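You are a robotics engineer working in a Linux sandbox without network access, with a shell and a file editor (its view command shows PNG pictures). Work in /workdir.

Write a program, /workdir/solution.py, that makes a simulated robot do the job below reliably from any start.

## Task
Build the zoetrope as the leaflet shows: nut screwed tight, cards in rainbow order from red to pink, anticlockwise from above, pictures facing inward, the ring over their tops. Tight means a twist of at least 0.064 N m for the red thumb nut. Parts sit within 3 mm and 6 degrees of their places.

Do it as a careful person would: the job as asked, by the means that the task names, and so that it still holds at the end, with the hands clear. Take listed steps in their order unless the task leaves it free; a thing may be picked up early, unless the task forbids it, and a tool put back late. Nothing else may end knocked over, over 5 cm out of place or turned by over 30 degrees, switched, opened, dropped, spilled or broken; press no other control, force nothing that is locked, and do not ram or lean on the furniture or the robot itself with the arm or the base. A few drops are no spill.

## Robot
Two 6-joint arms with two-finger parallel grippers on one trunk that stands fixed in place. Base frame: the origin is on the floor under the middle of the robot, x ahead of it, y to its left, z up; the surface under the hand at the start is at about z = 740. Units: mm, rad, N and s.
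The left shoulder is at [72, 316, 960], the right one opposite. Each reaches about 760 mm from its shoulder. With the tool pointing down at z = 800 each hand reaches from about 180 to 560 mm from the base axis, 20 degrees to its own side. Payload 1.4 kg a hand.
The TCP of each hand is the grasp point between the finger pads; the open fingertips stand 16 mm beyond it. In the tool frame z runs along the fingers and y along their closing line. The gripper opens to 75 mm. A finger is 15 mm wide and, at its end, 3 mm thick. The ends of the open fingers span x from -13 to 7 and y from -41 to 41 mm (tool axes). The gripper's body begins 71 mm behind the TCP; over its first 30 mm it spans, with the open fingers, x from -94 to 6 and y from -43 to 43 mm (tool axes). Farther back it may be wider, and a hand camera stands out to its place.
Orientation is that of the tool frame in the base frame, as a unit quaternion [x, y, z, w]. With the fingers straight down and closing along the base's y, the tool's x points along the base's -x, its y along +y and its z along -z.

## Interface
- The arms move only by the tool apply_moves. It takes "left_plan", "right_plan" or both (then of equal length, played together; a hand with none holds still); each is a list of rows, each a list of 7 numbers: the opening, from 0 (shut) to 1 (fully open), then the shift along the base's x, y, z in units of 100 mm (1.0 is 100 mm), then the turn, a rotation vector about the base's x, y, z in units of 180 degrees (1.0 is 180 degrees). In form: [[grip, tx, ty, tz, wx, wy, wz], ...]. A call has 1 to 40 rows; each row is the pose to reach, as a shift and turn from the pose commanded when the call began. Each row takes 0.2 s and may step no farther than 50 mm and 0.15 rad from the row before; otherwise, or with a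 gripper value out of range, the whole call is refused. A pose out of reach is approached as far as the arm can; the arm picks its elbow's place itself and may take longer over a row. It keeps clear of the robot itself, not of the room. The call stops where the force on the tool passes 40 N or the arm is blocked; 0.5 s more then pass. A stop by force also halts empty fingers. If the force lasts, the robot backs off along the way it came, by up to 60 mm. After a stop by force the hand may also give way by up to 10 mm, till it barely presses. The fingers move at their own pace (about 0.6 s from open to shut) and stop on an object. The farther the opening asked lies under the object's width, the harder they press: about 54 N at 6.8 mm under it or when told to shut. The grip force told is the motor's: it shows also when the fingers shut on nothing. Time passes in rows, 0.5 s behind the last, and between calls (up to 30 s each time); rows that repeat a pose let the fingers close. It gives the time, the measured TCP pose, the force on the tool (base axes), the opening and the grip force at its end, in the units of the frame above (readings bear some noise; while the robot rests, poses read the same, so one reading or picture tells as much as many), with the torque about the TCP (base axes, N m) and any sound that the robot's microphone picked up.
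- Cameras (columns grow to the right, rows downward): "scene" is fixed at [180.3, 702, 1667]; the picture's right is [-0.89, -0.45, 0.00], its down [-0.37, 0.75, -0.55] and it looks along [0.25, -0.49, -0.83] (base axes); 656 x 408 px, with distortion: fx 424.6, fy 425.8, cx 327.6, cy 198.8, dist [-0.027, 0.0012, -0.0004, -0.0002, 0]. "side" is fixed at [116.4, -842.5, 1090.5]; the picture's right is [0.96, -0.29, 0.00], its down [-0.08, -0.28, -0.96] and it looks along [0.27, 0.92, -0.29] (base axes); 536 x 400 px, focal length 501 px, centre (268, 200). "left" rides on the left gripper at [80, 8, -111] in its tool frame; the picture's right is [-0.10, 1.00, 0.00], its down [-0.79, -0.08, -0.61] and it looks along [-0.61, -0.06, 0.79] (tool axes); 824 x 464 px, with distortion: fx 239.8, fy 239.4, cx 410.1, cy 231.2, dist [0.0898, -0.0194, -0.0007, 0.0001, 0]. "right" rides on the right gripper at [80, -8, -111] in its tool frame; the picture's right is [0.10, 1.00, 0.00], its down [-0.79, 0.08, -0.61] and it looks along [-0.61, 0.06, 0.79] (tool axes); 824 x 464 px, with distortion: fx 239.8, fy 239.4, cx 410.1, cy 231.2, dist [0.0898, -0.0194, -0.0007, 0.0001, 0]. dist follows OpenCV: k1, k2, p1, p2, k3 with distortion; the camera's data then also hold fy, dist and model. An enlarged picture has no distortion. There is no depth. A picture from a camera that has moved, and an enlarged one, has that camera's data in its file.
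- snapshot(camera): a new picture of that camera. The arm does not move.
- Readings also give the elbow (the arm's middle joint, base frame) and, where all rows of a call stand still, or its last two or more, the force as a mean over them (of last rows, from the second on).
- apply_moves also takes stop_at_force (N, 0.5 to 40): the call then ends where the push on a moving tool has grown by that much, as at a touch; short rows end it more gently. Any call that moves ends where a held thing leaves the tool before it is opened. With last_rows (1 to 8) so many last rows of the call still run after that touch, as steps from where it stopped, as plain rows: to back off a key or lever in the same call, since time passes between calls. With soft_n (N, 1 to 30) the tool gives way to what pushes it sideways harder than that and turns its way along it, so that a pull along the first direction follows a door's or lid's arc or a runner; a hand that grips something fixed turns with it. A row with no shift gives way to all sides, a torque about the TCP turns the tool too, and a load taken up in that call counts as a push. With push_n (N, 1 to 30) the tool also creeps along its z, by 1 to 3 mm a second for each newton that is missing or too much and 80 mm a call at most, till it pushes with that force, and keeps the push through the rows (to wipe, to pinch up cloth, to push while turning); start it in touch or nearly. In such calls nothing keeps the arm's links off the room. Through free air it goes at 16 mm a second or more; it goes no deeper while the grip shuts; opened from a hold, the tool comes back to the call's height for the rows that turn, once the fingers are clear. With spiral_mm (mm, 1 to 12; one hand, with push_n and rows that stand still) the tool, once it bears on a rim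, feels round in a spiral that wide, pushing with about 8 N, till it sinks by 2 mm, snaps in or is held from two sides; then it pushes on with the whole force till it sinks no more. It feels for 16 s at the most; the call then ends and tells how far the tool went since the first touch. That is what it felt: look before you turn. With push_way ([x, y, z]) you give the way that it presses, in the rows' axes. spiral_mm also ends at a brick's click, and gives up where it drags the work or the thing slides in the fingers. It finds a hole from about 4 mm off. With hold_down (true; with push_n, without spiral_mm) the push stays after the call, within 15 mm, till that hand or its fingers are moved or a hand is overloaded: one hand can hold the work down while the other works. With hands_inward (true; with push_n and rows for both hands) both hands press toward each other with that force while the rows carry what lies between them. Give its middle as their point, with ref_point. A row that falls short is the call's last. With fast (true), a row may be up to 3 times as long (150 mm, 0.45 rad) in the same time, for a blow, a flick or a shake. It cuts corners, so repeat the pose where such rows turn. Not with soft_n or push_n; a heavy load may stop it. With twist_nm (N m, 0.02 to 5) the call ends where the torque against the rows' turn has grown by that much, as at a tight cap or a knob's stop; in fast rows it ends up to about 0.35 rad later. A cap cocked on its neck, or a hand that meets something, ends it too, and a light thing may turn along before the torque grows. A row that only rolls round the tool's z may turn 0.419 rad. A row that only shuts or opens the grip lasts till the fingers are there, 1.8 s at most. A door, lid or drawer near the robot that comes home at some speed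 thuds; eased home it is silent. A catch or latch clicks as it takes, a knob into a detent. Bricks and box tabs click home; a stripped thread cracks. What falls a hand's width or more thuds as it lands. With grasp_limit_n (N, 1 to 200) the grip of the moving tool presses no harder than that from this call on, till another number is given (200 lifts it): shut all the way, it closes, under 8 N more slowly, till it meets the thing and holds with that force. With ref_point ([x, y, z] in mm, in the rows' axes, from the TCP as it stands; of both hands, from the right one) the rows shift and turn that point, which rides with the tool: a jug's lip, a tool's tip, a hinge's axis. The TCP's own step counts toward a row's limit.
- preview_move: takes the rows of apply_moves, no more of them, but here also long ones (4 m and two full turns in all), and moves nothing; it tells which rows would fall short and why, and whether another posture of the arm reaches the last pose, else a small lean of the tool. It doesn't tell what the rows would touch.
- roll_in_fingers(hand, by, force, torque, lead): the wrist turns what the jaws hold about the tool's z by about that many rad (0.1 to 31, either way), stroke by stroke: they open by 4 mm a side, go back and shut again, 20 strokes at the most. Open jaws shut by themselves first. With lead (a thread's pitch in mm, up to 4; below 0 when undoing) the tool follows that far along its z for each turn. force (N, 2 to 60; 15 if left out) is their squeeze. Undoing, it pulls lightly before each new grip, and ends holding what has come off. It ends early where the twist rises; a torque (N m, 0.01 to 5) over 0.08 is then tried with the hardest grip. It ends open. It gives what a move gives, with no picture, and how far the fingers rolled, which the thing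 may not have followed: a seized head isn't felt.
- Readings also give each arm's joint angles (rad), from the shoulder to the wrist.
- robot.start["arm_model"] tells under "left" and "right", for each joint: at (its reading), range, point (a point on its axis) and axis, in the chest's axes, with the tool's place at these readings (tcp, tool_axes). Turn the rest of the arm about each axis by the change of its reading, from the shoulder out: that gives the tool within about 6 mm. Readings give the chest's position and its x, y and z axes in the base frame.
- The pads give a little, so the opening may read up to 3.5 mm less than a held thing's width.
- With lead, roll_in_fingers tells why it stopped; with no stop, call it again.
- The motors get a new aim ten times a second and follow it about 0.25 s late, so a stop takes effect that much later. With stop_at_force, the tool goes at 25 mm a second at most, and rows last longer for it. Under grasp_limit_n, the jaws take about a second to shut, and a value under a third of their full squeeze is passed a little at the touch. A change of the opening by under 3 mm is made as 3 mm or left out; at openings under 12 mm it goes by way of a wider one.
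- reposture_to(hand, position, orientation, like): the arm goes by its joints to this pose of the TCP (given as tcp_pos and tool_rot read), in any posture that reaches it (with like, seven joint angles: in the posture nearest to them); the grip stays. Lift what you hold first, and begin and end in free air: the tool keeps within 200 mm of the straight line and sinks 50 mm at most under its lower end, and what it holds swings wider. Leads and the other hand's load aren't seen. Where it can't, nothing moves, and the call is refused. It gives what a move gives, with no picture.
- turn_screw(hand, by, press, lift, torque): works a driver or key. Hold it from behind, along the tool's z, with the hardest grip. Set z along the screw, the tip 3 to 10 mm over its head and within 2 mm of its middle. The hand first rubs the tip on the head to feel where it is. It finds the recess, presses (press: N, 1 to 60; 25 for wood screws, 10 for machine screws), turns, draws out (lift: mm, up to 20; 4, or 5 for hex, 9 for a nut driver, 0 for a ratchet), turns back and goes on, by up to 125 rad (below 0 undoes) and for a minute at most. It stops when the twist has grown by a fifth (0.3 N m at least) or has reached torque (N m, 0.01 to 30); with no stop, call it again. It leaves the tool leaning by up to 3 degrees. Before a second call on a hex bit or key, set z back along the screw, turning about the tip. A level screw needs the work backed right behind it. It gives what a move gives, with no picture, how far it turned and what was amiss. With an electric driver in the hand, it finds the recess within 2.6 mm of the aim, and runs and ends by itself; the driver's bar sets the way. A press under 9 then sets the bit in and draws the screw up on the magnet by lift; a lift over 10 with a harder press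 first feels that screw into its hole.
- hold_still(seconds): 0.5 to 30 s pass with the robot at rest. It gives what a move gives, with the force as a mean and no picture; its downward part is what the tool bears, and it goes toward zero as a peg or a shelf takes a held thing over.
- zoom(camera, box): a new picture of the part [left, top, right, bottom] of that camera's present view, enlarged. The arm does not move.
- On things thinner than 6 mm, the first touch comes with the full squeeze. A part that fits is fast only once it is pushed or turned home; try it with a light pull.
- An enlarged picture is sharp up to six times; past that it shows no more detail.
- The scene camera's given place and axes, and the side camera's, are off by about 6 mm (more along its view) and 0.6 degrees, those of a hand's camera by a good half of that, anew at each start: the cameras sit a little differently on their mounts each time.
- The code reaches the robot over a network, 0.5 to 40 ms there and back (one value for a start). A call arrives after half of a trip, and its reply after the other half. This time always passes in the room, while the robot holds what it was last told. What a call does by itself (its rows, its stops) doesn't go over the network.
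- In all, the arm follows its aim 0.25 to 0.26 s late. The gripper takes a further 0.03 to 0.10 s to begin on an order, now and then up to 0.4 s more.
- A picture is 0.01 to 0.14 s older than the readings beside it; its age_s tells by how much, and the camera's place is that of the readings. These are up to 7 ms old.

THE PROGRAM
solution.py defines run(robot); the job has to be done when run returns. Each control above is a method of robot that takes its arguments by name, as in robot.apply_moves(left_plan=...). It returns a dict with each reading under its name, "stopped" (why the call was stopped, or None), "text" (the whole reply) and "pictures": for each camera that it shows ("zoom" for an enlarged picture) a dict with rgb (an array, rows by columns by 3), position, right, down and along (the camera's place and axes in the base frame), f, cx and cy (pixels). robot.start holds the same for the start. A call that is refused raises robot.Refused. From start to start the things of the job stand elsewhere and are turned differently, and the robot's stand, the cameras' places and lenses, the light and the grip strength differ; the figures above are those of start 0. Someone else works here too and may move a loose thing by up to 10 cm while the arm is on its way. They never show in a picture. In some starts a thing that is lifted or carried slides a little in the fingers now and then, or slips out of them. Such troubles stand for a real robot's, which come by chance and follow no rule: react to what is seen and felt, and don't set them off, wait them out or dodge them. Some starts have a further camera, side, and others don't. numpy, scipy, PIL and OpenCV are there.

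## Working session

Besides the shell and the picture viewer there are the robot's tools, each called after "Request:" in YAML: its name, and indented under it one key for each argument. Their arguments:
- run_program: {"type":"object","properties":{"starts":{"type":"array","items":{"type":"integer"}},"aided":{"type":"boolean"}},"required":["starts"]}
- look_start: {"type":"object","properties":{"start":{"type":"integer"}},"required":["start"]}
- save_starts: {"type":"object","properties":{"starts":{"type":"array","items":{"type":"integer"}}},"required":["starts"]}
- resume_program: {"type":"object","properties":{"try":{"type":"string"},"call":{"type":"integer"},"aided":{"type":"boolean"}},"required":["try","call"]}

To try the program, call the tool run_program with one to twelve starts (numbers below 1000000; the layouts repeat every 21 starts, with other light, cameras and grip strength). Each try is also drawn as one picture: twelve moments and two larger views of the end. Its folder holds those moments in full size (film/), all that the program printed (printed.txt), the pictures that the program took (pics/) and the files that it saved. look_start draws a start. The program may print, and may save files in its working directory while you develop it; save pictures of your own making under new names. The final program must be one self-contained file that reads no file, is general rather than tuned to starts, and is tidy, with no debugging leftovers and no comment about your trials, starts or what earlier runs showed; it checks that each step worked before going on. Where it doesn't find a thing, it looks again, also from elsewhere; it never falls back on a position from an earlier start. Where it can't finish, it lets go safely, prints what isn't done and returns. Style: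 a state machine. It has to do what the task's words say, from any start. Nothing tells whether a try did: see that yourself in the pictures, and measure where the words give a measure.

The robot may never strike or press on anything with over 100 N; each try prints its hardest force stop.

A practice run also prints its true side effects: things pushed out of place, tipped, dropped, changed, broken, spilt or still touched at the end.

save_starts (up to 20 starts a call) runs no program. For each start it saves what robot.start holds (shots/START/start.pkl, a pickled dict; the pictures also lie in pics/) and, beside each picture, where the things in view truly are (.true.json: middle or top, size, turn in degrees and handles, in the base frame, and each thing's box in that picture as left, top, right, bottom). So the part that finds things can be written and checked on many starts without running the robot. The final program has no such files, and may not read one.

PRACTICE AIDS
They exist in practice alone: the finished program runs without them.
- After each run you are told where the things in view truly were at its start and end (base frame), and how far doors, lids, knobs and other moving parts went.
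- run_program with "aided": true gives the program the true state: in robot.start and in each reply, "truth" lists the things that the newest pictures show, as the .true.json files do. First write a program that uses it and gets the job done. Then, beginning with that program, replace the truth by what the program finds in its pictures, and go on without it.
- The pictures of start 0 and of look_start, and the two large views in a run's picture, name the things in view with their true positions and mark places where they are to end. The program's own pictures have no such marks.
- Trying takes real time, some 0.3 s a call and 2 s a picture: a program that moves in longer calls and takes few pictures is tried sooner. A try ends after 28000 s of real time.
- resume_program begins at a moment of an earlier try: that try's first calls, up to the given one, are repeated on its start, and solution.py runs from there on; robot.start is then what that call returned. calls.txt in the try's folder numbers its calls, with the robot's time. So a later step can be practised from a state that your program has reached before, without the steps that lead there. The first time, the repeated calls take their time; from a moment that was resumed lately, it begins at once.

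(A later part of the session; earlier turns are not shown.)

```bash
cd /workdir; wc -l src/*.py
```

```text
   127 src/00_head.py
   330 src/10_arm.py
   256 src/20_picture.py
   150 src/25_shapes.py
   191 src/30_chart.py
   137 src/40_calibration.py
   256 src/50_bench.py
   279 src/55_hands.py
   235 src/58_workshop.py
   540 src/60_job.py
  2501 total
```

```bash
cd /workdir; cat src/00_head.py src/10_arm.py
```

```text
"""Builds the zoetrope of the leaflet with two soft arms and their hand cameras.

The program surveys the table, calibrates both arms on what it sees, and then runs a
state machine through the leaflet's steps. Every pick and every fit is aimed by a
close look and checked afterwards. Units are mm, rad and N, in the base frame.
"""
import collections
import contextlib
import functools
import itertools
import math

import cv2
import numpy as np
from scipy.optimize import linear_sum_assignment
from scipy.spatial import ConvexHull

DEG = math.pi / 180
TABLE = 740.0
UP = np.array([0.0, 0.0, 1.0])


class Trouble(Exception):
    """A step did not work out."""


# ---------------------------------------------------------------- rigid motions

def turn(vector):
    """Rotation matrix of a rotation vector."""
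    return cv2.Rodrigues(np.array(vector, float))[0]


def turn_vector(matrix):
    """Rotation vector of a rotation matrix."""
    axis = np.array([matrix[2, 1] - matrix[1, 2], matrix[0, 2] - matrix[2, 0],
                     matrix[1, 0] - matrix[0, 1]]) / 2
    sine, cosine = np.linalg.norm(axis), (np.trace(matrix) - 1) / 2
    if sine < 1e-4 and cosine < 0:
        return cv2.Rodrigues(np.array(matrix))[0].ravel()
    return axis * (math.atan2(sine, cosine) / sine) if sine > 1e-12 else axis


def frame(position=(0, 0, 0), rotation=None):
    """4 x 4 pose from a position and a rotation matrix."""
    pose = np.eye(4)
    pose[:3, 3] = position
    if rotation is not None:
        pose[:3, :3] = rotation
    return pose


def upright(x, y, z=TABLE, yaw=0.0):
    return frame((x, y, z), turn((0, 0, yaw)))


def inverse(pose):
    return np.linalg.inv(pose)


def carry(pose, points):
    """Points given in a frame, as seen from outside it."""
    return np.asarray(points, float) @ pose[:3, :3].T + pose[:3, 3]


def shifted(pose, shift):
    return frame(shift) @ pose


def raised(pose, height):
    return shifted(pose, height * UP)


def tipped(point, angle):
    """A turn about the line along x through a point."""
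    return frame(point, turn((angle, 0, 0))) @ frame(-np.asarray(point))


def nudge(step):
    """Pose of a small motion given as shift and rotation vector."""
    return frame(step[:3], turn(step[3:6]))


def into_frame(pose):
    """Matrix that turns a small motion of a frame into one of a frame at `pose` within it."""
    rotation, skew = pose[:3, :3].T, np.cross(np.eye(3), pose[:3, 3])
    return np.block([[rotation, -rotation @ skew], [np.zeros((3, 3)), rotation]])


def difference(start, end):
    """Shift and rotation vector from one pose to another, in the outer axes."""
    return np.r_[end[:3, 3] - start[:3, 3], turn_vector(end[:3, :3] @ start[:3, :3].T)]


def blend(start, end, share):
    step = difference(start, end) * share
    return frame(start[:3, 3] + step[:3], turn(step[3:]) @ start[:3, :3])


def heading(vector):
    return math.atan2(vector[1], vector[0])


def wrap(angle, period=2 * math.pi):
    return (angle + period / 2) % period - period / 2


def apart(a, b):
    """Level distance between two points."""
    return math.hypot(a[0] - b[0], a[1] - b[1])


def lean(pose):
    """Angle between a frame's z and the vertical."""
    return math.acos(min(1.0, pose[2, 2]))


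def level(pose, z=None):
    """The upright pose nearest to another."""
    return upright(*pose[:2, 3], pose[2, 3] if z is None else z, heading(pose[:3, 0]))


def tool_axes(facing, tilt=0.0, roll=0.0):
    """Fingers down with the camera looking along `facing`, tips tilted that way, then rolled."""
    return turn((0, 0, facing)) @ turn((0, -tilt, 0)) @ turn((0, 0, roll)) @ np.diag([-1.0, 1, -1])


# ---------------------------------------------------------------- the hand's shape

TIP = 16.0
PAD_X = -1.0
FULL_OPENING = 75.0


class Hull:
    """A convex solid that tells how far points are outside it."""

    def __init__(self, corners):
        self.corners = np.array(corners, float)
        self.planes = np.unique(ConvexHull(self.corners).equations.round(4), axis=0)

    def distance(self, points):
        return (points @ self.planes[:, :-1].T + self.planes[:, -1]).max(-1)

    def hides(self, eye, points, margin):
        """Which points are behind the solid, grown by a margin, for an eye outside it."""
        start, end = (p @ self.planes[:, :-1].T + self.planes[:, -1] - margin for p in (eye, points))
        crossing = start / (start - end + 1e-9)
        enters = np.where(start > 0, np.where(end < 0, crossing, 1), 0).max(-1)
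        return enters < np.where((start <= 0) & (end > 0), crossing, 1).min(-1)


def box_corners(*spans):
    return np.array(list(itertools.product(*spans)), float)


def finger_corners(opening):
    """Corner sets of the tips and roots of both fingers, in the tool frame."""
    sections = [(TIP, -7.1, 2.9), (-11.2, -30.0, 7.8), (-58.0, -70.0, 28.0)]
    levels = [box_corners((back, 5.5), (opening / 2, opening / 2 + thick), (z,))
              for z, back, thick in sections]
    return [np.vstack(levels[i:i + 2]) * (1, side, 1) for side in (-1, 1) for i in (0, 1)]


def body_corners(opening):
    wide = max(45.0, opening / 2 + 30)
    return box_corners((-94, 7), (-wide, wide), (-101, -57))


@functools.lru_cache(maxsize=None)
def hand_solids(opening):
    """The hand as convex solids: fingers, body, wrist, camera and its bar."""
    rest = [box_corners((-90, 0), (-45, 45), (-260, -100)),
            box_corners((62, 108), (-24, 24), (-140, -96)),
            box_corners((0, 70), (-14, 14), (-130, -108))]
    return [Hull(c) for c in finger_corners(opening) + [body_corners(opening)] + rest]


# ---------------------------------------------------------------- one arm

JOINTS = [0, 1, 3, 4, 5, 6]
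LEAST_ELBOW = 0.35
# Spread of the calibration terms: joint zeros, mount shift and turn, sag, camera turn, tool shift.
FAULT_SPREAD = np.r_[[2 * DEG] * 6, [8.0] * 3, [1 * DEG] * 3, [0.5 * DEG] * 3,
                     [0.35 * DEG] * 3, [1.0] * 3]
USUAL_SAG = np.array([0.2, 0.6, 0.5]) * DEG
JOINT_STIFFNESS = np.array([400, 400, 400, 10, 10, 10]) * 1000.0


def quaternion_matrix(quaternion):
    x, y, z, w = np.array(quaternion, float) / np.linalg.norm(quaternion)
    skew = np.array([[0, -z, y], [z, 0, -x], [-y, x, 0]])
    return np.eye(3) + 2 * w * skew + 2 * skew @ skew


def nearest_rotation(matrix):
    u, _, vt = np.linalg.svd(np.array(matrix, float))
    return u @ vt


class Arm:
    """Kinematics, calibration, motion and camera of one arm.

    `chain` gives poses as the robot reads them, `tool` where the fingers truly are.
    """

    def __init__(self, robot, name):
        self.robot, self.name = robot, name
        model, chest = robot.start["arm_model"][name], np.array(robot.start["chest position"])
        self.zero = np.array(model["at"])[JOINTS]
        self.limits = np.array(model["range"])[JOINTS] + (0.03, -0.03)
        self.limits[2, 0] = LEAST_ELBOW
        self.pivots = np.array(model["point"])[JOINTS] + chest
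        self.axes = np.array(model["axis"])[JOINTS]
        self.axes /= np.linalg.norm(self.axes, axis=1)[:, None]
        self.home = frame(model["tcp"] + chest, nearest_rotation(model["tool_axes"]).T)
        self.base = self.pivots[0]
        self.side = math.copysign(1, self.base[1])
        self.faults = np.zeros(len(FAULT_SPREAD))
        self.read(robot.start)
        self.aim, self.grip, self.unsure = self.joints.copy(), self.opening, False
        self.lens = Picture(robot.start["pictures"][name])
        self.mount = inverse(self.chain(self.joints)[0]) @ self.lens.read_pose
        self.camera_shift = np.zeros(3)
        self.load, self.hold, self.way_out, self.parked = None, None, None, False
        self.table_tone = np.array([0.1, 0.24, 4.9])

    # -- kinematics

    def chain(self, joints):
        """Tool pose, joint axes and joint points of the ideal arm."""
        pose, axes, pivots = np.eye(4), [], []
        for axis, pivot, angle in zip(self.axes, self.pivots, joints - self.zero):
            axes.append(pose[:3, :3] @ axis)
            pivots.append(carry(pose, pivot))
            rotation = turn(axis * angle)
            pose = pose @ frame(pivot - rotation @ pivot, rotation)
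        return pose @ self.home, np.array(axes), np.array(pivots)

    def tool(self, joints, faults=None):
        """True tool pose at these joint readings."""
        faults = self.faults if faults is None else faults
        pivots = self.chain(joints)[2]
        outward = pivots[1, :2] - self.base[:2]
        levers = (pivots[5, :2] - pivots[1:4, :2]) @ outward / np.linalg.norm(outward)
        bent = joints + faults[:6] + np.r_[0, (USUAL_SAG + faults[12:15]) * levers / 400, 0, 0]
        mounting = frame(self.base) @ nudge(faults[6:12]) @ frame(-self.base)
        return mounting @ self.chain(bent)[0] @ frame(faults[18:21])

    def camera_in_tool(self, faults=None):
        faults = self.faults if faults is None else faults
        return frame(TIP * UP, turn(faults[15:18])) @ shifted(self.mount, self.camera_shift - TIP * UP)

    def solve(self, pose, seed=None, as_read=False):
        """Joint readings that bring the tool to a pose, or None where it is out of reach."""
        joints = self.first_guess(pose) if seed is None else seed.copy()
        weights = np.array([1, 1, 1, 200, 200, 200.0])
        low, high = (-np.inf, np.inf) if as_read else self.limits.T
        last = np.inf
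        for count in range(30):
            ideal, axes, pivots = self.chain(joints)
            error = difference(ideal if as_read else self.tool(joints), pose) * weights
            size = np.linalg.norm(error)
            if size < 0.02:
                return joints
            if count > 5 and size > 0.9 * last:
                break
            last = size
            jacobian = np.vstack([np.cross(axes, ideal[:3, 3] - pivots).T, axes.T]) * weights[:, None]
            step = np.linalg.solve(jacobian.T @ jacobian + 9 * np.eye(6), jacobian.T @ error)
            joints = np.clip(joints + step * min(1, 0.5 / np.abs(step).max()), low, high)
        return joints if as_read else None

    def first_guess(self, pose):
        wrist = carry(pose, (-44, 0, -200))
        joints = np.array([heading(wrist - self.base) * self.axes[0, 2], 0.6, 1.3, 1.0, math.pi / 2, 0])
        ideal, axes, _ = self.chain(joints)
        rest = ideal[:3, :3].T @ pose[:3, :3]
        roll = math.atan2(rest[1, 0] - rest[0, 1], rest[0, 0] + rest[1, 1])
        joints[5] = np.clip(roll * np.sign(axes[5] @ ideal[:3, 2]), -2, 2)
        return joints

    def bearing(self, point):
        return heading(np.asarray(point)[:2] - self.base[:2])

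    def distance(self, point):
        return apart(point, self.base)

    def polar(self, bearing, radius, z, tilt=0.0, roll=0.0, swivel=0.0):
        """A tool pose given round the arm's base; `swivel` turns the tilted tool about the vertical."""
        position = (self.base[0] + radius * math.cos(bearing), self.base[1] + radius * math.sin(bearing), z)
        return frame(position, tool_axes(bearing + swivel, tilt, roll))

    # -- readings

    def read(self, reply):
        name = self.name
        pose = frame(reply[name + "_tcp_pos"], quaternion_matrix(reply[name + "_tool_rot"]))
        self.joints = self.solve(pose, np.array(reply[name + "_joint angles"])[JOINTS], as_read=True)
        self.opening = reply[name + "_opening"]

    @property
    def pose(self):
        return self.tool(self.joints)

    @property
    def aimed(self):
        return self.tool(self.aim)

    # -- motion

    def play(self, path, grip=None, **options):
        """Runs through joint readings, one a row. Tells whether a twist that was asked for stopped it."""
        self.grip = self.grip if grip is None else grip
        for first in range(0, len(path), 40):
            part, origin = path[first:first + 40], self.chain(self.aim)[0]
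            steps = [difference(origin, self.chain(joints)[0]) for joints in part]
            rows = [[min(1.0, self.grip / FULL_OPENING), *(s[:3] / 100), *(s[3:] / math.pi)] for s in steps]
            try:
                reply = self.robot.apply_moves(**{self.name + "_plan": np.array(rows).tolist()}, **options)
            except self.robot.Refused as refusal:
                raise Trouble(f"a move of the {self.name} arm was refused: {refusal}") from None
            self.read(reply)
            self.aim = (self.joints if reply["stopped"] else part[-1]).copy()
            self.unsure |= bool(reply["stopped"])
            if reply["stopped"] and "twist_nm" in options:
                return True
            if reply["stopped"]:
                raise Trouble(f"the {self.name} arm was stopped: {reply['stopped']}")
        return False

    def paced(self, start, along, count):
        """At least `count` rows along a path from share 0 to 1, eased at both ends."""
        count = max(1, math.ceil(count))
        while True:
            times = np.arange(1, count + 1) / count
            path = [along(t - 0.3 * math.sin(2 * math.pi * t) / (2 * math.pi)) for t in times]
            poses = [self.chain(joints)[0] for joints in [start] + path]
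            steps = np.array([difference(a, b) for a, b in zip(poses, poses[1:])])
            if np.linalg.norm(steps[:, :3], axis=1).max() < 48 and np.linalg.norm(steps[:, 3:], axis=1).max() < 0.145:
                return path
            if count > 200:
                raise Trouble(f"the {self.name} arm has no smooth way")
            count = math.ceil(count * 1.2)

    def following(self, poses, seed=None):
        """Joint readings for tool poses that lie close to each other."""
        path = [self.aim if seed is None else seed]
        for pose in poses:
            path.append(self.solve(pose, path[-1]))
            if path[-1] is None:
                raise Trouble(f"the {self.name} arm cannot reach along its way")
        return path[1:]

    def line(self, goal, pace):
        """Rows of a straight move from the aimed pose; `pace` is in mm a row."""
        start, step = self.aimed, difference(self.aimed, goal)
        count = 1.3 * max(np.linalg.norm(step[:3]) / pace, np.linalg.norm(step[3:]) / min(0.12, pace / 100))
        return self.paced(self.aim, lambda share: self.following([blend(start, goal, share)])[0], count)

    def move(self, goal, pace=12.0, grip=None):
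        self.play(self.line(goal, pace), grip)

    def move_by(self, shift, pace=8.0, grip=None):
        self.move(shifted(self.aimed, shift), pace, grip)

    def back_out(self, pace=8.0):
        """Leaves the work by the way that was noted for it."""
        self.move(self.tool(self.within_reach(self.way_out, self.aim)), pace)

    def steer(self, goal, pace=8.0):
        """Moves so that the tool itself, which trails its aim, comes to a pose."""
        step, aimed = difference(self.pose, goal), self.aimed
        self.move(frame(aimed[:3, 3] + step[:3], turn(step[3:]) @ aimed[:3, :3]), pace)

    def settle(self, goal, within=0.8):
        for _ in range(3):
            step = difference(self.pose, goal)
            if np.linalg.norm(step[:3]) < within and np.linalg.norm(step[3:]) < within * DEG:
                return
            self.steer(goal)

    def swivel(self, axis, in_tool, start, end, pace, grip=None, **options):
        """Turns about the z of a frame, which lies at `in_tool` in the tool; `pace` is in rad a row."""
        angles = np.linspace(start, end, math.ceil(abs(end - start) / pace) + 1)
        poses = [axis @ upright(0, 0, 0, angle) @ inverse(in_tool) for angle in angles]
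        approach = self.line(poses[0], 8.0)
        return self.play(approach + self.following(poses[1:], approach[-1]), grip, **options)

    def pressing(self, joints, force):
        """The aim at which the soft joints, held at these readings, press the fingertips on with a force."""
        pose, axes, pivots = self.chain(joints)
        return joints + np.cross(axes, carry(pose, TIP * UP) - pivots) @ force / JOINT_STIFFNESS

    @property
    def held_up(self):
        """How far the tool stands above its aim."""
        return self.pose[2, 3] - self.aimed[2, 3]

    def within_reach(self, pose, seed=None):
        """Joint readings for a pose, tilted outward and then drawn toward the base as far as the reach demands."""
        inward = np.r_[self.base[:2] - pose[:2, 3], 0] / self.distance(pose[:3, 3])
        for tilt, pull in [(tilt, 0) for tilt in range(0, 21, 3)] + [(21, pull) for pull in range(0, 260, 15)]:
            rotation = turn(np.cross(UP, inward) * tilt * DEG) @ pose[:3, :3]
            joints = self.solve(frame(pose[:3, 3] + pull * inward, rotation), seed)
            if joints is not None:
                return joints
        return self.aim if seed is None else seed

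    def above(self, joints, height):
        pose = self.tool(joints)
        return self.within_reach(raised(pose, height - pose[2, 3]), joints) if height > pose[2, 3] else joints

    def through(self, stations, pace=38.0):
        """Rows from the aimed joint readings by way of others."""
        path = [self.aim]
        for station in stations:
            start = path[-1]
            step = difference(self.chain(start)[0], self.chain(station)[0])
            count = 1.3 * max(np.linalg.norm(step[:3]) / pace, np.linalg.norm(step[3:]) / 0.14,
                              abs(station[2] - start[2]) / 0.1)
            if count > 0.01:
                path += self.paced(start, lambda share: start + share * (station - start), count + 1)
        return path[1:]

    def go_through(self, stations, grip=None):
        """Moves through free air by way of joint readings and comes to rest, so that an unsure aim shows again."""
        self.play(self.through(stations) + stations[-1:] * 2, grip)
        if self.unsure:
            self.aim, self.unsure = self.joints.copy(), False

    def set_grip(self, opening, **options):
        self.play([self.aim], opening, **options)

    # -- camera

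    def snapshot(self):
        return self.placed(self.robot.snapshot(camera=self.name)["pictures"][self.name])

    def close_up(self, points):
        """An enlarged picture that holds these points."""
        seen = carry(inverse(self.pose @ self.camera_in_tool()), points)
        pixels = self.lens.pixels(seen)
        size = np.array([self.lens.width, self.lens.height], float)
        half = size / 2 * np.clip((np.ptp(pixels, axis=0) / size).max(), 1 / 6, 0.8)
        middle = np.clip((pixels.min(0) + pixels.max(0)) / 2, half, size - half)
        box = [int(v) for v in np.r_[middle - half, middle + half].round()]
        return self.placed(self.robot.zoom(camera=self.name, box=box)["pictures"]["zoom"])

    def placed(self, data):
        picture = Picture(data)
        picture.arm, picture.opening = self, self.opening
        picture.joints = self.solve(picture.read_pose @ inverse(self.mount), self.joints, as_read=True)
        picture.locate()
        return picture
```

```bash
cd /workdir; cat src/20_picture.py src/25_shapes.py
```

```text
# ---------------------------------------------------------------- pictures and edges

# Ways in which the colour changes when an outline is crossed outward. Weights that sum
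# to zero act on logarithms, so shadows and colour casts do not show in them.
LIGHTER = np.array([1, 1, 1]) / 3
WARMER = np.array([1.0, 0, -1])
LESS_RED = np.array([-1.0, 1, 0])
WIDEST_VIEW = 1.8


class Picture:
    """A picture from a hand camera, with its lens and its pose."""

    def __init__(self, data):
        self.image = cv2.GaussianBlur(data["rgb"].astype(np.float32), (0, 0), 0.7)
        self.height, self.width = self.image.shape[:2]
        self.read_pose = frame(data["position"], nearest_rotation([data[k] for k in ("right", "down", "along")]).T)
        self.focal = np.array([data["f"], data.get("fy", data["f"])])
        self.centre = np.array([data["cx"], data["cy"]]) - 0.5
        self.distortion = data.get("dist", [0] * 5)

    def locate(self):
        """Works out the true pose and what the hand hides, by the arm's present calibration."""
        in_tool = self.arm.camera_in_tool()
        self.tool = self.arm.tool(self.joints)
        self.pose = self.tool @ in_tool
        self.blind, self.screens = [], []
        for corners in finger_corners(self.opening) + [body_corners(self.opening)]:
            seen = carry(inverse(in_tool), corners)
            self.blind.append(Hull(seen[:, :2] / seen[:, 2:]))

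    def screened_by(self, things, subject=None):
        """Leaves out from now on what these things hide. The subject's main body hides nothing."""
        self.screens = [(solid, inverse(thing.pose) @ self.pose) for thing in things
                        for solid in thing.kind.solids[thing.kind.bodies if thing is subject else 0:]]
        return self

    def pixels(self, seen):
        """Pixel positions of points in the camera's frame."""
        depth = np.maximum(seen[..., 2], 1.0)
        x, y = seen[..., 0] / depth, seen[..., 1] / depth
        k1, k2, p1, p2, k3 = self.distortion
        r2 = x * x + y * y
        capped = np.minimum(r2, WIDEST_VIEW ** 2)
        gain = 1 + capped * (k1 + capped * (k2 + capped * k3))
        bent = [x * gain + 2 * p1 * x * y + p2 * (r2 + 2 * x * x), y * gain + p1 * (r2 + 2 * y * y) + 2 * p2 * x * y]
        return np.stack(bent, -1) * self.focal + self.centre

    def pixel_of(self, point):
        return self.pixels(carry(inverse(self.pose), point))

    def on_table(self, pixel, z=TABLE + 8):
        """The point at a height that shows at a pixel."""
        slopes = np.zeros(2)
        for _ in range(20):
            slopes += (pixel - self.pixels(np.r_[slopes, 1] * 100)) / self.focal * 0.8
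        ray = self.pose[:3, :3] @ np.r_[slopes, 1]
        return self.pose[:3, 3] + ray * (z - self.pose[2, 3]) / min(ray[2], -0.05)

    def shows(self, seen, margin=0.015):
        """Which points in the camera's frame are in the picture and not behind the hand."""
        slopes = seen[..., :2] / np.maximum(seen[..., 2:], 1.0)
        pixels = self.pixels(seen)
        shown = (seen[..., 2] > 20) & (np.linalg.norm(slopes, axis=-1) < WIDEST_VIEW)
        shown &= ((pixels > 3) & (pixels < (self.width - 4, self.height - 4))).all(-1)
        for hull in self.blind if margin is not None else []:
            shown &= hull.distance(slopes) > margin
        for solid, camera in self.screens:
            shown &= ~solid.hides(camera[:3, 3], carry(camera, seen), 1.2)
        return shown

    def sample(self, pixels):
        grid = pixels.reshape(len(pixels), -1, 2).astype(np.float32)
        colours = cv2.remap(self.image, grid, None, cv2.INTER_LINEAR, borderMode=cv2.BORDER_REPLICATE)
        return colours.reshape(*pixels.shape[:-1], 3)

    def colours(self, points):
        """Logarithmic colours at points of the room, and which of them are in view."""
        seen = carry(inverse(self.pose), points)
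        return np.log(self.sample(self.pixels(seen)) + 6), self.shows(seen)

    def edge_offsets(self, pixels, normals, change, reach):
        """Distance to the best edge along each normal, and that edge's strength."""
        places = np.arange(-reach - 1.5, reach + 1.51, 0.5)
        across = pixels[:, None] + places[None, :, None] * normals[:, None]
        along = (normals[:, ::-1] * (1, -1))[:, None]
        profile = sum(self.sample(across + k * along) for k in (-1, 0, 1)) / 3
        if abs(change.sum()) < 1e-6:
            signal = np.log(profile + 10) @ change
        else:
            signal = profile @ change
            signal /= np.abs(signal).max(1, keepdims=True) + 10
        slope, places = (signal[:, 3:] - signal[:, :-3]) / 1.5, (places[3:] + places[:-3]) / 2
        before, peak, after = slope[:, :-2], slope[:, 1:-1], slope[:, 2:]
        strength = np.where((peak >= before) & (peak >= after), peak, 0)
        offsets = places[1:-1] + 0.25 * (before - after) / np.minimum(before - 2 * peak + after, -1e-9)
        best = np.arange(len(pixels)), np.argmax(strength * np.exp(-0.5 * (places[1:-1] / (1.2 * reach)) ** 2), 1)
        return offsets[best], strength[best]


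class Outline:
    """Points on an edge of a thing, their tangents, a point on the inner side, and the colour change."""

    def __init__(self, points, tangents, inner, change):
        self.points, self.change = np.array(points, float), change
        self.tangents = np.broadcast_to(np.array(tangents, float), self.points.shape)
        self.inner = np.broadcast_to(np.array(inner, float), self.points.shape)

    def only(self, keep):
        return Outline(self.points[keep], self.tangents[keep], self.inner[keep], self.change)


def joined(outlines):
    parts = [np.vstack([getattr(o, key) for o in outlines]) for key in ("points", "tangents", "inner")]
    return Outline(*parts, outlines[0].change)


def segment(start, end, count, inner, change, margin=0.1):
    start, end = np.array(start, float), np.array(end, float)
    shares = np.linspace(margin, 1 - margin, count)[:, None] if count > 1 else np.array([[0.5]])
    return Outline(start + shares * (end - start), (end - start) / np.linalg.norm(end - start), inner, change)


def ring_points(radius, z, count, phase=0.0):
    angles = phase + (np.arange(count) + 0.5) * 2 * math.pi / count
    return np.c_[radius * np.cos(angles), radius * np.sin(angles), np.broadcast_to(z, count)]


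def circle(radius, z, count, change):
    points = ring_points(radius, z, count)
    return Outline(points, np.cross(UP, points) / radius, (0, 0, z), change)


def turned(profile, eye, count, change):
    """Contour of a turned shape. Its profile runs up the outside, as corners (radius, z)."""
    profile, parts = np.array(profile, float), []
    spokes = ring_points(1, 0, count, heading(eye))
    runs = np.diff(profile, axis=0)
    normals = [run[1] * spokes - run[0] * UP for run in runs / np.linalg.norm(runs, axis=1)[:, None]]
    for (radius, z), before, after in zip(profile[1:], normals, normals[1:]):
        points = radius * spokes + z * UP
        on_contour = ((eye - points) * before).sum(1) * ((eye - points) * after).sum(1) < 0
        parts.append(Outline(points, np.cross(UP, spokes), points - before - after, change).only(on_contour))
    return joined(parts)


def box_contour(size, eye, counts, change, odd_face=None):
    """Contour of a box that stands on the origin, leaving out a face of another colour."""
    half = np.array(size) / 2
    middle, parts = half * UP, []
    faces = {(axis, side): side * half[axis] * np.eye(3)[axis] for axis in range(3) for side in (-1, 1)}
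    shown = [(axis, side) for axis, side in faces
             if side * (eye - middle)[axis] > half[axis] and (axis, side) != odd_face]
    for face, other in itertools.product(shown, faces):
        if other not in shown and other[0] != face[0]:
            axis = 3 - face[0] - other[0]
            point, run = middle + faces[face] + faces[other], faces[axis, 1]
            parts.append(segment(point - run, point + run, counts[axis], middle + faces[face], change,
                                 0.05 if half[axis] > 5 else 0.35))
    return joined(parts)


class Sighting:
    """Points of one thing, and the lines in one picture on which they were seen."""

    def __init__(self, picture, points, targets, normals, expected=0):
        self.picture, self.expected = picture, expected
        self.points, self.targets, self.normals = points, targets, normals

    @classmethod
    def of_edges(cls, picture, in_camera, outlines, reach, margin=0.015):
        found, expected = [(np.zeros((0, 3)), np.zeros((0, 2)), np.zeros((0, 2)))], 0
        for outline in outlines(inverse(in_camera)[:3, 3]):
            outline = outline.only(picture.shows(carry(in_camera, outline.points), margin))
            if not len(outline.points):
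                continue
            expected += len(outline.points)
            pixels, ahead, inner = (picture.pixels(carry(in_camera, p)) for p in (
                outline.points, outline.points + 0.2 * outline.tangents, outline.inner))
            normals = (ahead - pixels)[:, ::-1] * (1, -1)
            normals /= np.linalg.norm(normals, axis=1)[:, None] + 1e-9
            normals *= np.sign(((pixels - inner) * normals).sum(1))[:, None]
            offsets, strength = picture.edge_offsets(pixels, normals, outline.change, reach)
            keep = strength > 0.018
            found.append((outline.points[keep], (pixels + offsets[:, None] * normals)[keep], normals[keep]))
        return cls(picture, *(np.vstack(part) for part in zip(*found)), expected)

    @classmethod
    def of_middle(cls, picture, pixel):
        return cls(picture, np.array([8 * UP] * 2), np.array([pixel] * 2), np.eye(2))

    def misses(self, in_camera, shift=0.0):
        return ((self.picture.pixels(carry(in_camera, self.points) + shift) - self.targets) * self.normals).sum(1)

    def normal_equations(self, in_camera, tolerance):
        """Robust least squares for a small motion of the thing in its own frame."""
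        misses = self.misses(in_camera)
        slopes = np.stack([self.misses(in_camera, 0.05 * in_camera[:3, k]) - misses for k in range(3)], 1) / 0.05
        jacobian = np.c_[slopes, np.cross(self.points, slopes)]
        weights = 1 / (1 + (misses / tolerance) ** 2) ** 2 / (1 + len(misses) / 30) / max(0.4, tolerance / 2) ** 2
        return jacobian.T @ (jacobian * weights[:, None]), jacobian.T @ (misses * weights)

    def pulled(self, in_camera, step, prior, tolerances):
        """The small motion of the thing that suits the lines best, starting from `step`."""
        for tolerance in tolerances:
            matrix, vector = self.normal_equations(in_camera @ nudge(step), tolerance)
            step = step - np.linalg.solve(matrix + prior, vector + prior @ step)
        return step

    def hits(self, in_camera, within):
        return int((np.abs(self.misses(in_camera)) < within).sum())


def firmness(spread, pivot):
    """Weights against small motions of a thing whose pose is good to `spread` at a point of it."""
    scaled = into_frame(frame(pivot)) / np.array(spread, float)[:, None]
    return scaled.T @ scaled


class Fit:
    """Pose of a thing by its edges, from a guess that is good to `spread` along the thing's axes.

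    The edges are sought within `reach` mm of the guess, then of places round it. `share` is
    the part of them that was met.
    """

    def __init__(self, picture, guess, outlines, spread, reach, margin=0.015, camera=None, pivot=(0, 0, 0)):
        in_camera = inverse(picture.pose if camera is None else camera) @ guess
        middle = np.vstack([outline.points for outline in outlines(inverse(in_camera)[:3, 3])]).mean(0)
        scale = picture.focal[0] / np.linalg.norm(carry(in_camera, middle))
        prior, self.share = firmness(spread, pivot), -1.0
        for start in [np.zeros(3), *ring_points(reach, 0, 8, math.pi / 8)]:
            step = np.r_[start @ in_camera[:3, :3], 0, 0, 0]
            for pixels in np.geomspace(max(3.0, reach * scale * (0.6 if start.any() else 1)), 2.5, 5):
                sighting = Sighting.of_edges(picture, in_camera @ nudge(step), outlines, pixels, margin)
                step = sighting.pulled(in_camera, step, prior, (pixels, pixels / 2, pixels / 3))
            share = sighting.hits(in_camera @ nudge(step), max(1.2, 0.3 * scale)) / max(8, sighting.expected)
            if share > self.share + 0.08:
                self.pose, self.step, self.share = guess @ nudge(step), step, share
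            if self.share > 0.85:
                break


def finger_outlines(opening):
    """Contour of both fingers as their own camera sees them."""
    parts = []
    for side in (-1, 1):
        def at(x, thick, z):
            return x, side * (opening / 2 + thick), z
        runs = [(at(5.44, 0.6, TIP), at(5.44, 2.2, TIP), 3), (at(5.44, 2.78, TIP), at(5.37, 7.67, -11.2), 10),
                (at(5.37, 7.67, -11.2), at(5.45, 21.73, -45), 8), (at(4.5, 0, TIP), at(-6, 0, 15.9), 5),
                (at(-7.05, 0, 15.87), at(-30.3, 0.52, -12), 10)]
        parts += [segment(a, b, count, at(0, 2, -5), LIGHTER) for a, b, count in runs]
    return lambda eye: [joined(parts)]


# ---------------------------------------------------------------- the parts' shapes
# Each part's frame has its origin under its middle and z up. A card's picture faces its y.

SLOT_APOTHEM, SLOT_LENGTH, SLOT_WIDTH, SLOT_DEPTH, DISC_TOP = 67.1, 46.6, 3.2, 15.0, 17.9
RACK_SIZE, RACK_SLOTS, RACK_FLOOR, RACK_PLAY = (270.0, 50.0, 18.0), (-99.0, -33.0, 33.0, 99.0), 5.0, 7 * DEG
CARD_SIZE = (46.0, 2.75, 85.0)
SPINDLE_TIP = 115.0


def stand_outlines(eye):
    return [turned([(0, 0), (60.8, 0), (62, 1.2), (62, 12.4), (60.8, 13.6), (14, 28)], eye, 48, -WARMER)]


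def turntable_outlines(eye):
    return [turned([(0, 0), (76, 0), (77, 1), (77, 16.8), (75.9, 17.9), (0, 17.9)], eye, 48, WARMER)]


def slot_pose(index):
    """A slot's mouth in the turntable's frame, turned as its card is to stand."""
    return upright(0, 0, DISC_TOP, index * math.pi / 4) @ upright(SLOT_APOTHEM, 0, 0, math.pi / 2)


def slot_outlines(indices):
    corners = np.array([(-1, -1, 0), (1, -1, 0), (1, 1, 0), (-1, 1, 0)]) * (SLOT_LENGTH / 2, SLOT_WIDTH / 2, 0)
    outline = joined([segment(*carry(slot_pose(index), corners[[i, i - 1]]), (2, 8)[i % 2], slot_pose(index)[:3, 3],
                              LIGHTER, (0.35, 0.04)[i % 2]) for index in indices for i in range(4)])
    return lambda eye: [outline]


def ring_outlines(eye):
    return [turned([(68, 0), (79, 0), (79.5, 0.5), (79.5, 15), (78.5, 16), (59.5, 16), (58.6, 15.1), (58.6, 0),
                    (68, 0)], eye, 48, LIGHTER)]


def collar_outlines(eye):
    return [turned([(0, 0), (10.1, 0), (10.75, 0.65), (10.75, 11.35), (10.1, 12), (0, 12)], eye, 24, -WARMER)]


def nut_outlines(eye):
    return [turned([(0, 4.7), (13.35, 4.7), (13.35, 12.9), (12.65, 14), (0, 14)], eye, 64, LESS_RED)]


def rack_outlines(eye):
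    return [box_contour(RACK_SIZE, eye, (16, 4, 2), -WARMER)]


def card_outlines(change):
    return lambda eye: [box_contour(CARD_SIZE, eye, (10, 3, 16), change, (1, 1))]


def drum(*profile):
    """A convex turned shape, given its corners as (radius, z)."""
    return Hull(np.vstack([ring_points(1.02 * radius, z, 16) for radius, z in profile]))


def block(length, width, height):
    return Hull(box_corners((-length / 2, length / 2), (-width / 2, width / 2), (0, height)))


def hoop(inner, outer, height):
    """A ring as convex pieces."""
    rims = [ring_points(radius, z, 12) for radius in (inner, 1.03 * outer) for z in (0, height)]
    return [Hull([rim[i - k] for rim in rims for k in (0, 1)]) for i in range(12)]


def lathe(*profile):
    """Points on a turned shape, given its corners as (radius, z)."""
    points = []
    for start, end in zip(profile, profile[1:]):
        for radius, z in np.linspace(start, end, 2 + int(math.dist(start, end) / 8)):
            points.append(ring_points(radius, z, max(6, int(radius))))
    return np.vstack(points)


def slab(length, width, height):
    """Points on the top and the sides of a box that stands on the origin."""
    spans = [np.linspace(low, high, 2 + int((high - low) / 8))
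             for low, high in ((-length / 2, length / 2), (-width / 2, width / 2), (0, height))]
    points = box_corners(*spans)
    return points[(np.abs(points) >= np.array([length / 2, width / 2, height]) - 0.01).any(1)]


class Kind:
    """How a kind of thing looks and how it is held.

    The first `bodies` of its solids carry its outlines. The fingers close on `width`,
    with their tips at the height `floor`.
    """

    def __init__(self, material, radii, outlines, surface, solids, width=0.0, floor=0.0, bodies=1):
        self.material, (self.inner, self.outer) = material, radii
        self.outlines, self.surface, self.solids, self.bodies = outlines, surface, solids, bodies
        self.width, self.floor = width, floor
        self.height = surface[:, 2].max()
        self.corners = np.vstack([solid.corners for solid in solids])


KINDS = {
    "stand": Kind("wood", (0, 62), stand_outlines,
                  lathe((62, 0), (62, 13), (14, 28), (14, 40), (4, 40), (4, SPINDLE_TIP)),
                  [drum((62, 0), (62, 13), (14, 28)), drum((14, 28), (14, 40)), drum((4, 40), (4, SPINDLE_TIP))],
                  8, 75),
    "turntable": Kind("white", (0, 77), turntable_outlines, lathe((77, 0), (77, 18), (16, 18), (16, 40), (4, 40)),
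                      [drum((77, 0), (77, 18)), drum((16, 18), (16, 40))], 32, 22),
    "ring": Kind("black", (58, 80), ring_outlines, lathe((58, 0), (58, 16), (80, 16), (80, 0)),
                 hoop(58, 80, 16), 21, 3, bodies=12),
    "collar": Kind("brass", (3, 11), collar_outlines, lathe((11, 0), (11, 12), (4, 12)),
                   [drum((11, 0), (11, 12))], 22, 3),
    "nut": Kind("red", (0, 14), nut_outlines, lathe((9, 0), (14, 4), (14, 14), (3, 14)),
                [drum((9, 0), (14, 4), (14, 14))], 28, 4),
    "rack": Kind("wood", (0, 137), rack_outlines, slab(*RACK_SIZE), [block(*RACK_SIZE)]),
    "card": Kind(None, (0, 23), None, slab(*CARD_SIZE), [block(*CARD_SIZE)], 3, 65),
}


class Thing:
    """A thing and its pose. The things of one `group` stand on each other and move as one."""

    def __init__(self, name, pose):
        self.name, self.kind, self.pose = name, KINDS[name], pose
        self.label, self.colour, self.group = name, None, [self]

    @property
    def place(self):
        return self.pose[:3, 3]

    @property
    def resting(self):
        """Its pose, with its group set upright on the table."""
        return level(self.pose, TABLE + self.place[2] - self.group[0].place[2])

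    @property
    def surface(self):
        return carry(self.pose, self.kind.surface)

    def move_to(self, pose):
        motion = pose @ inverse(self.pose)
        for member in self.group:
            member.pose = motion @ member.pose

    def leave(self):
        if self is not self.group[0]:
            self.group.remove(self)
            self.group = [self]

    def join(self, other, pose):
        """Comes to stand on another thing, at a pose in that one's frame."""
        self.leave()
        self.pose, self.group = other.pose @ pose, other.group
        self.group.append(self)
```

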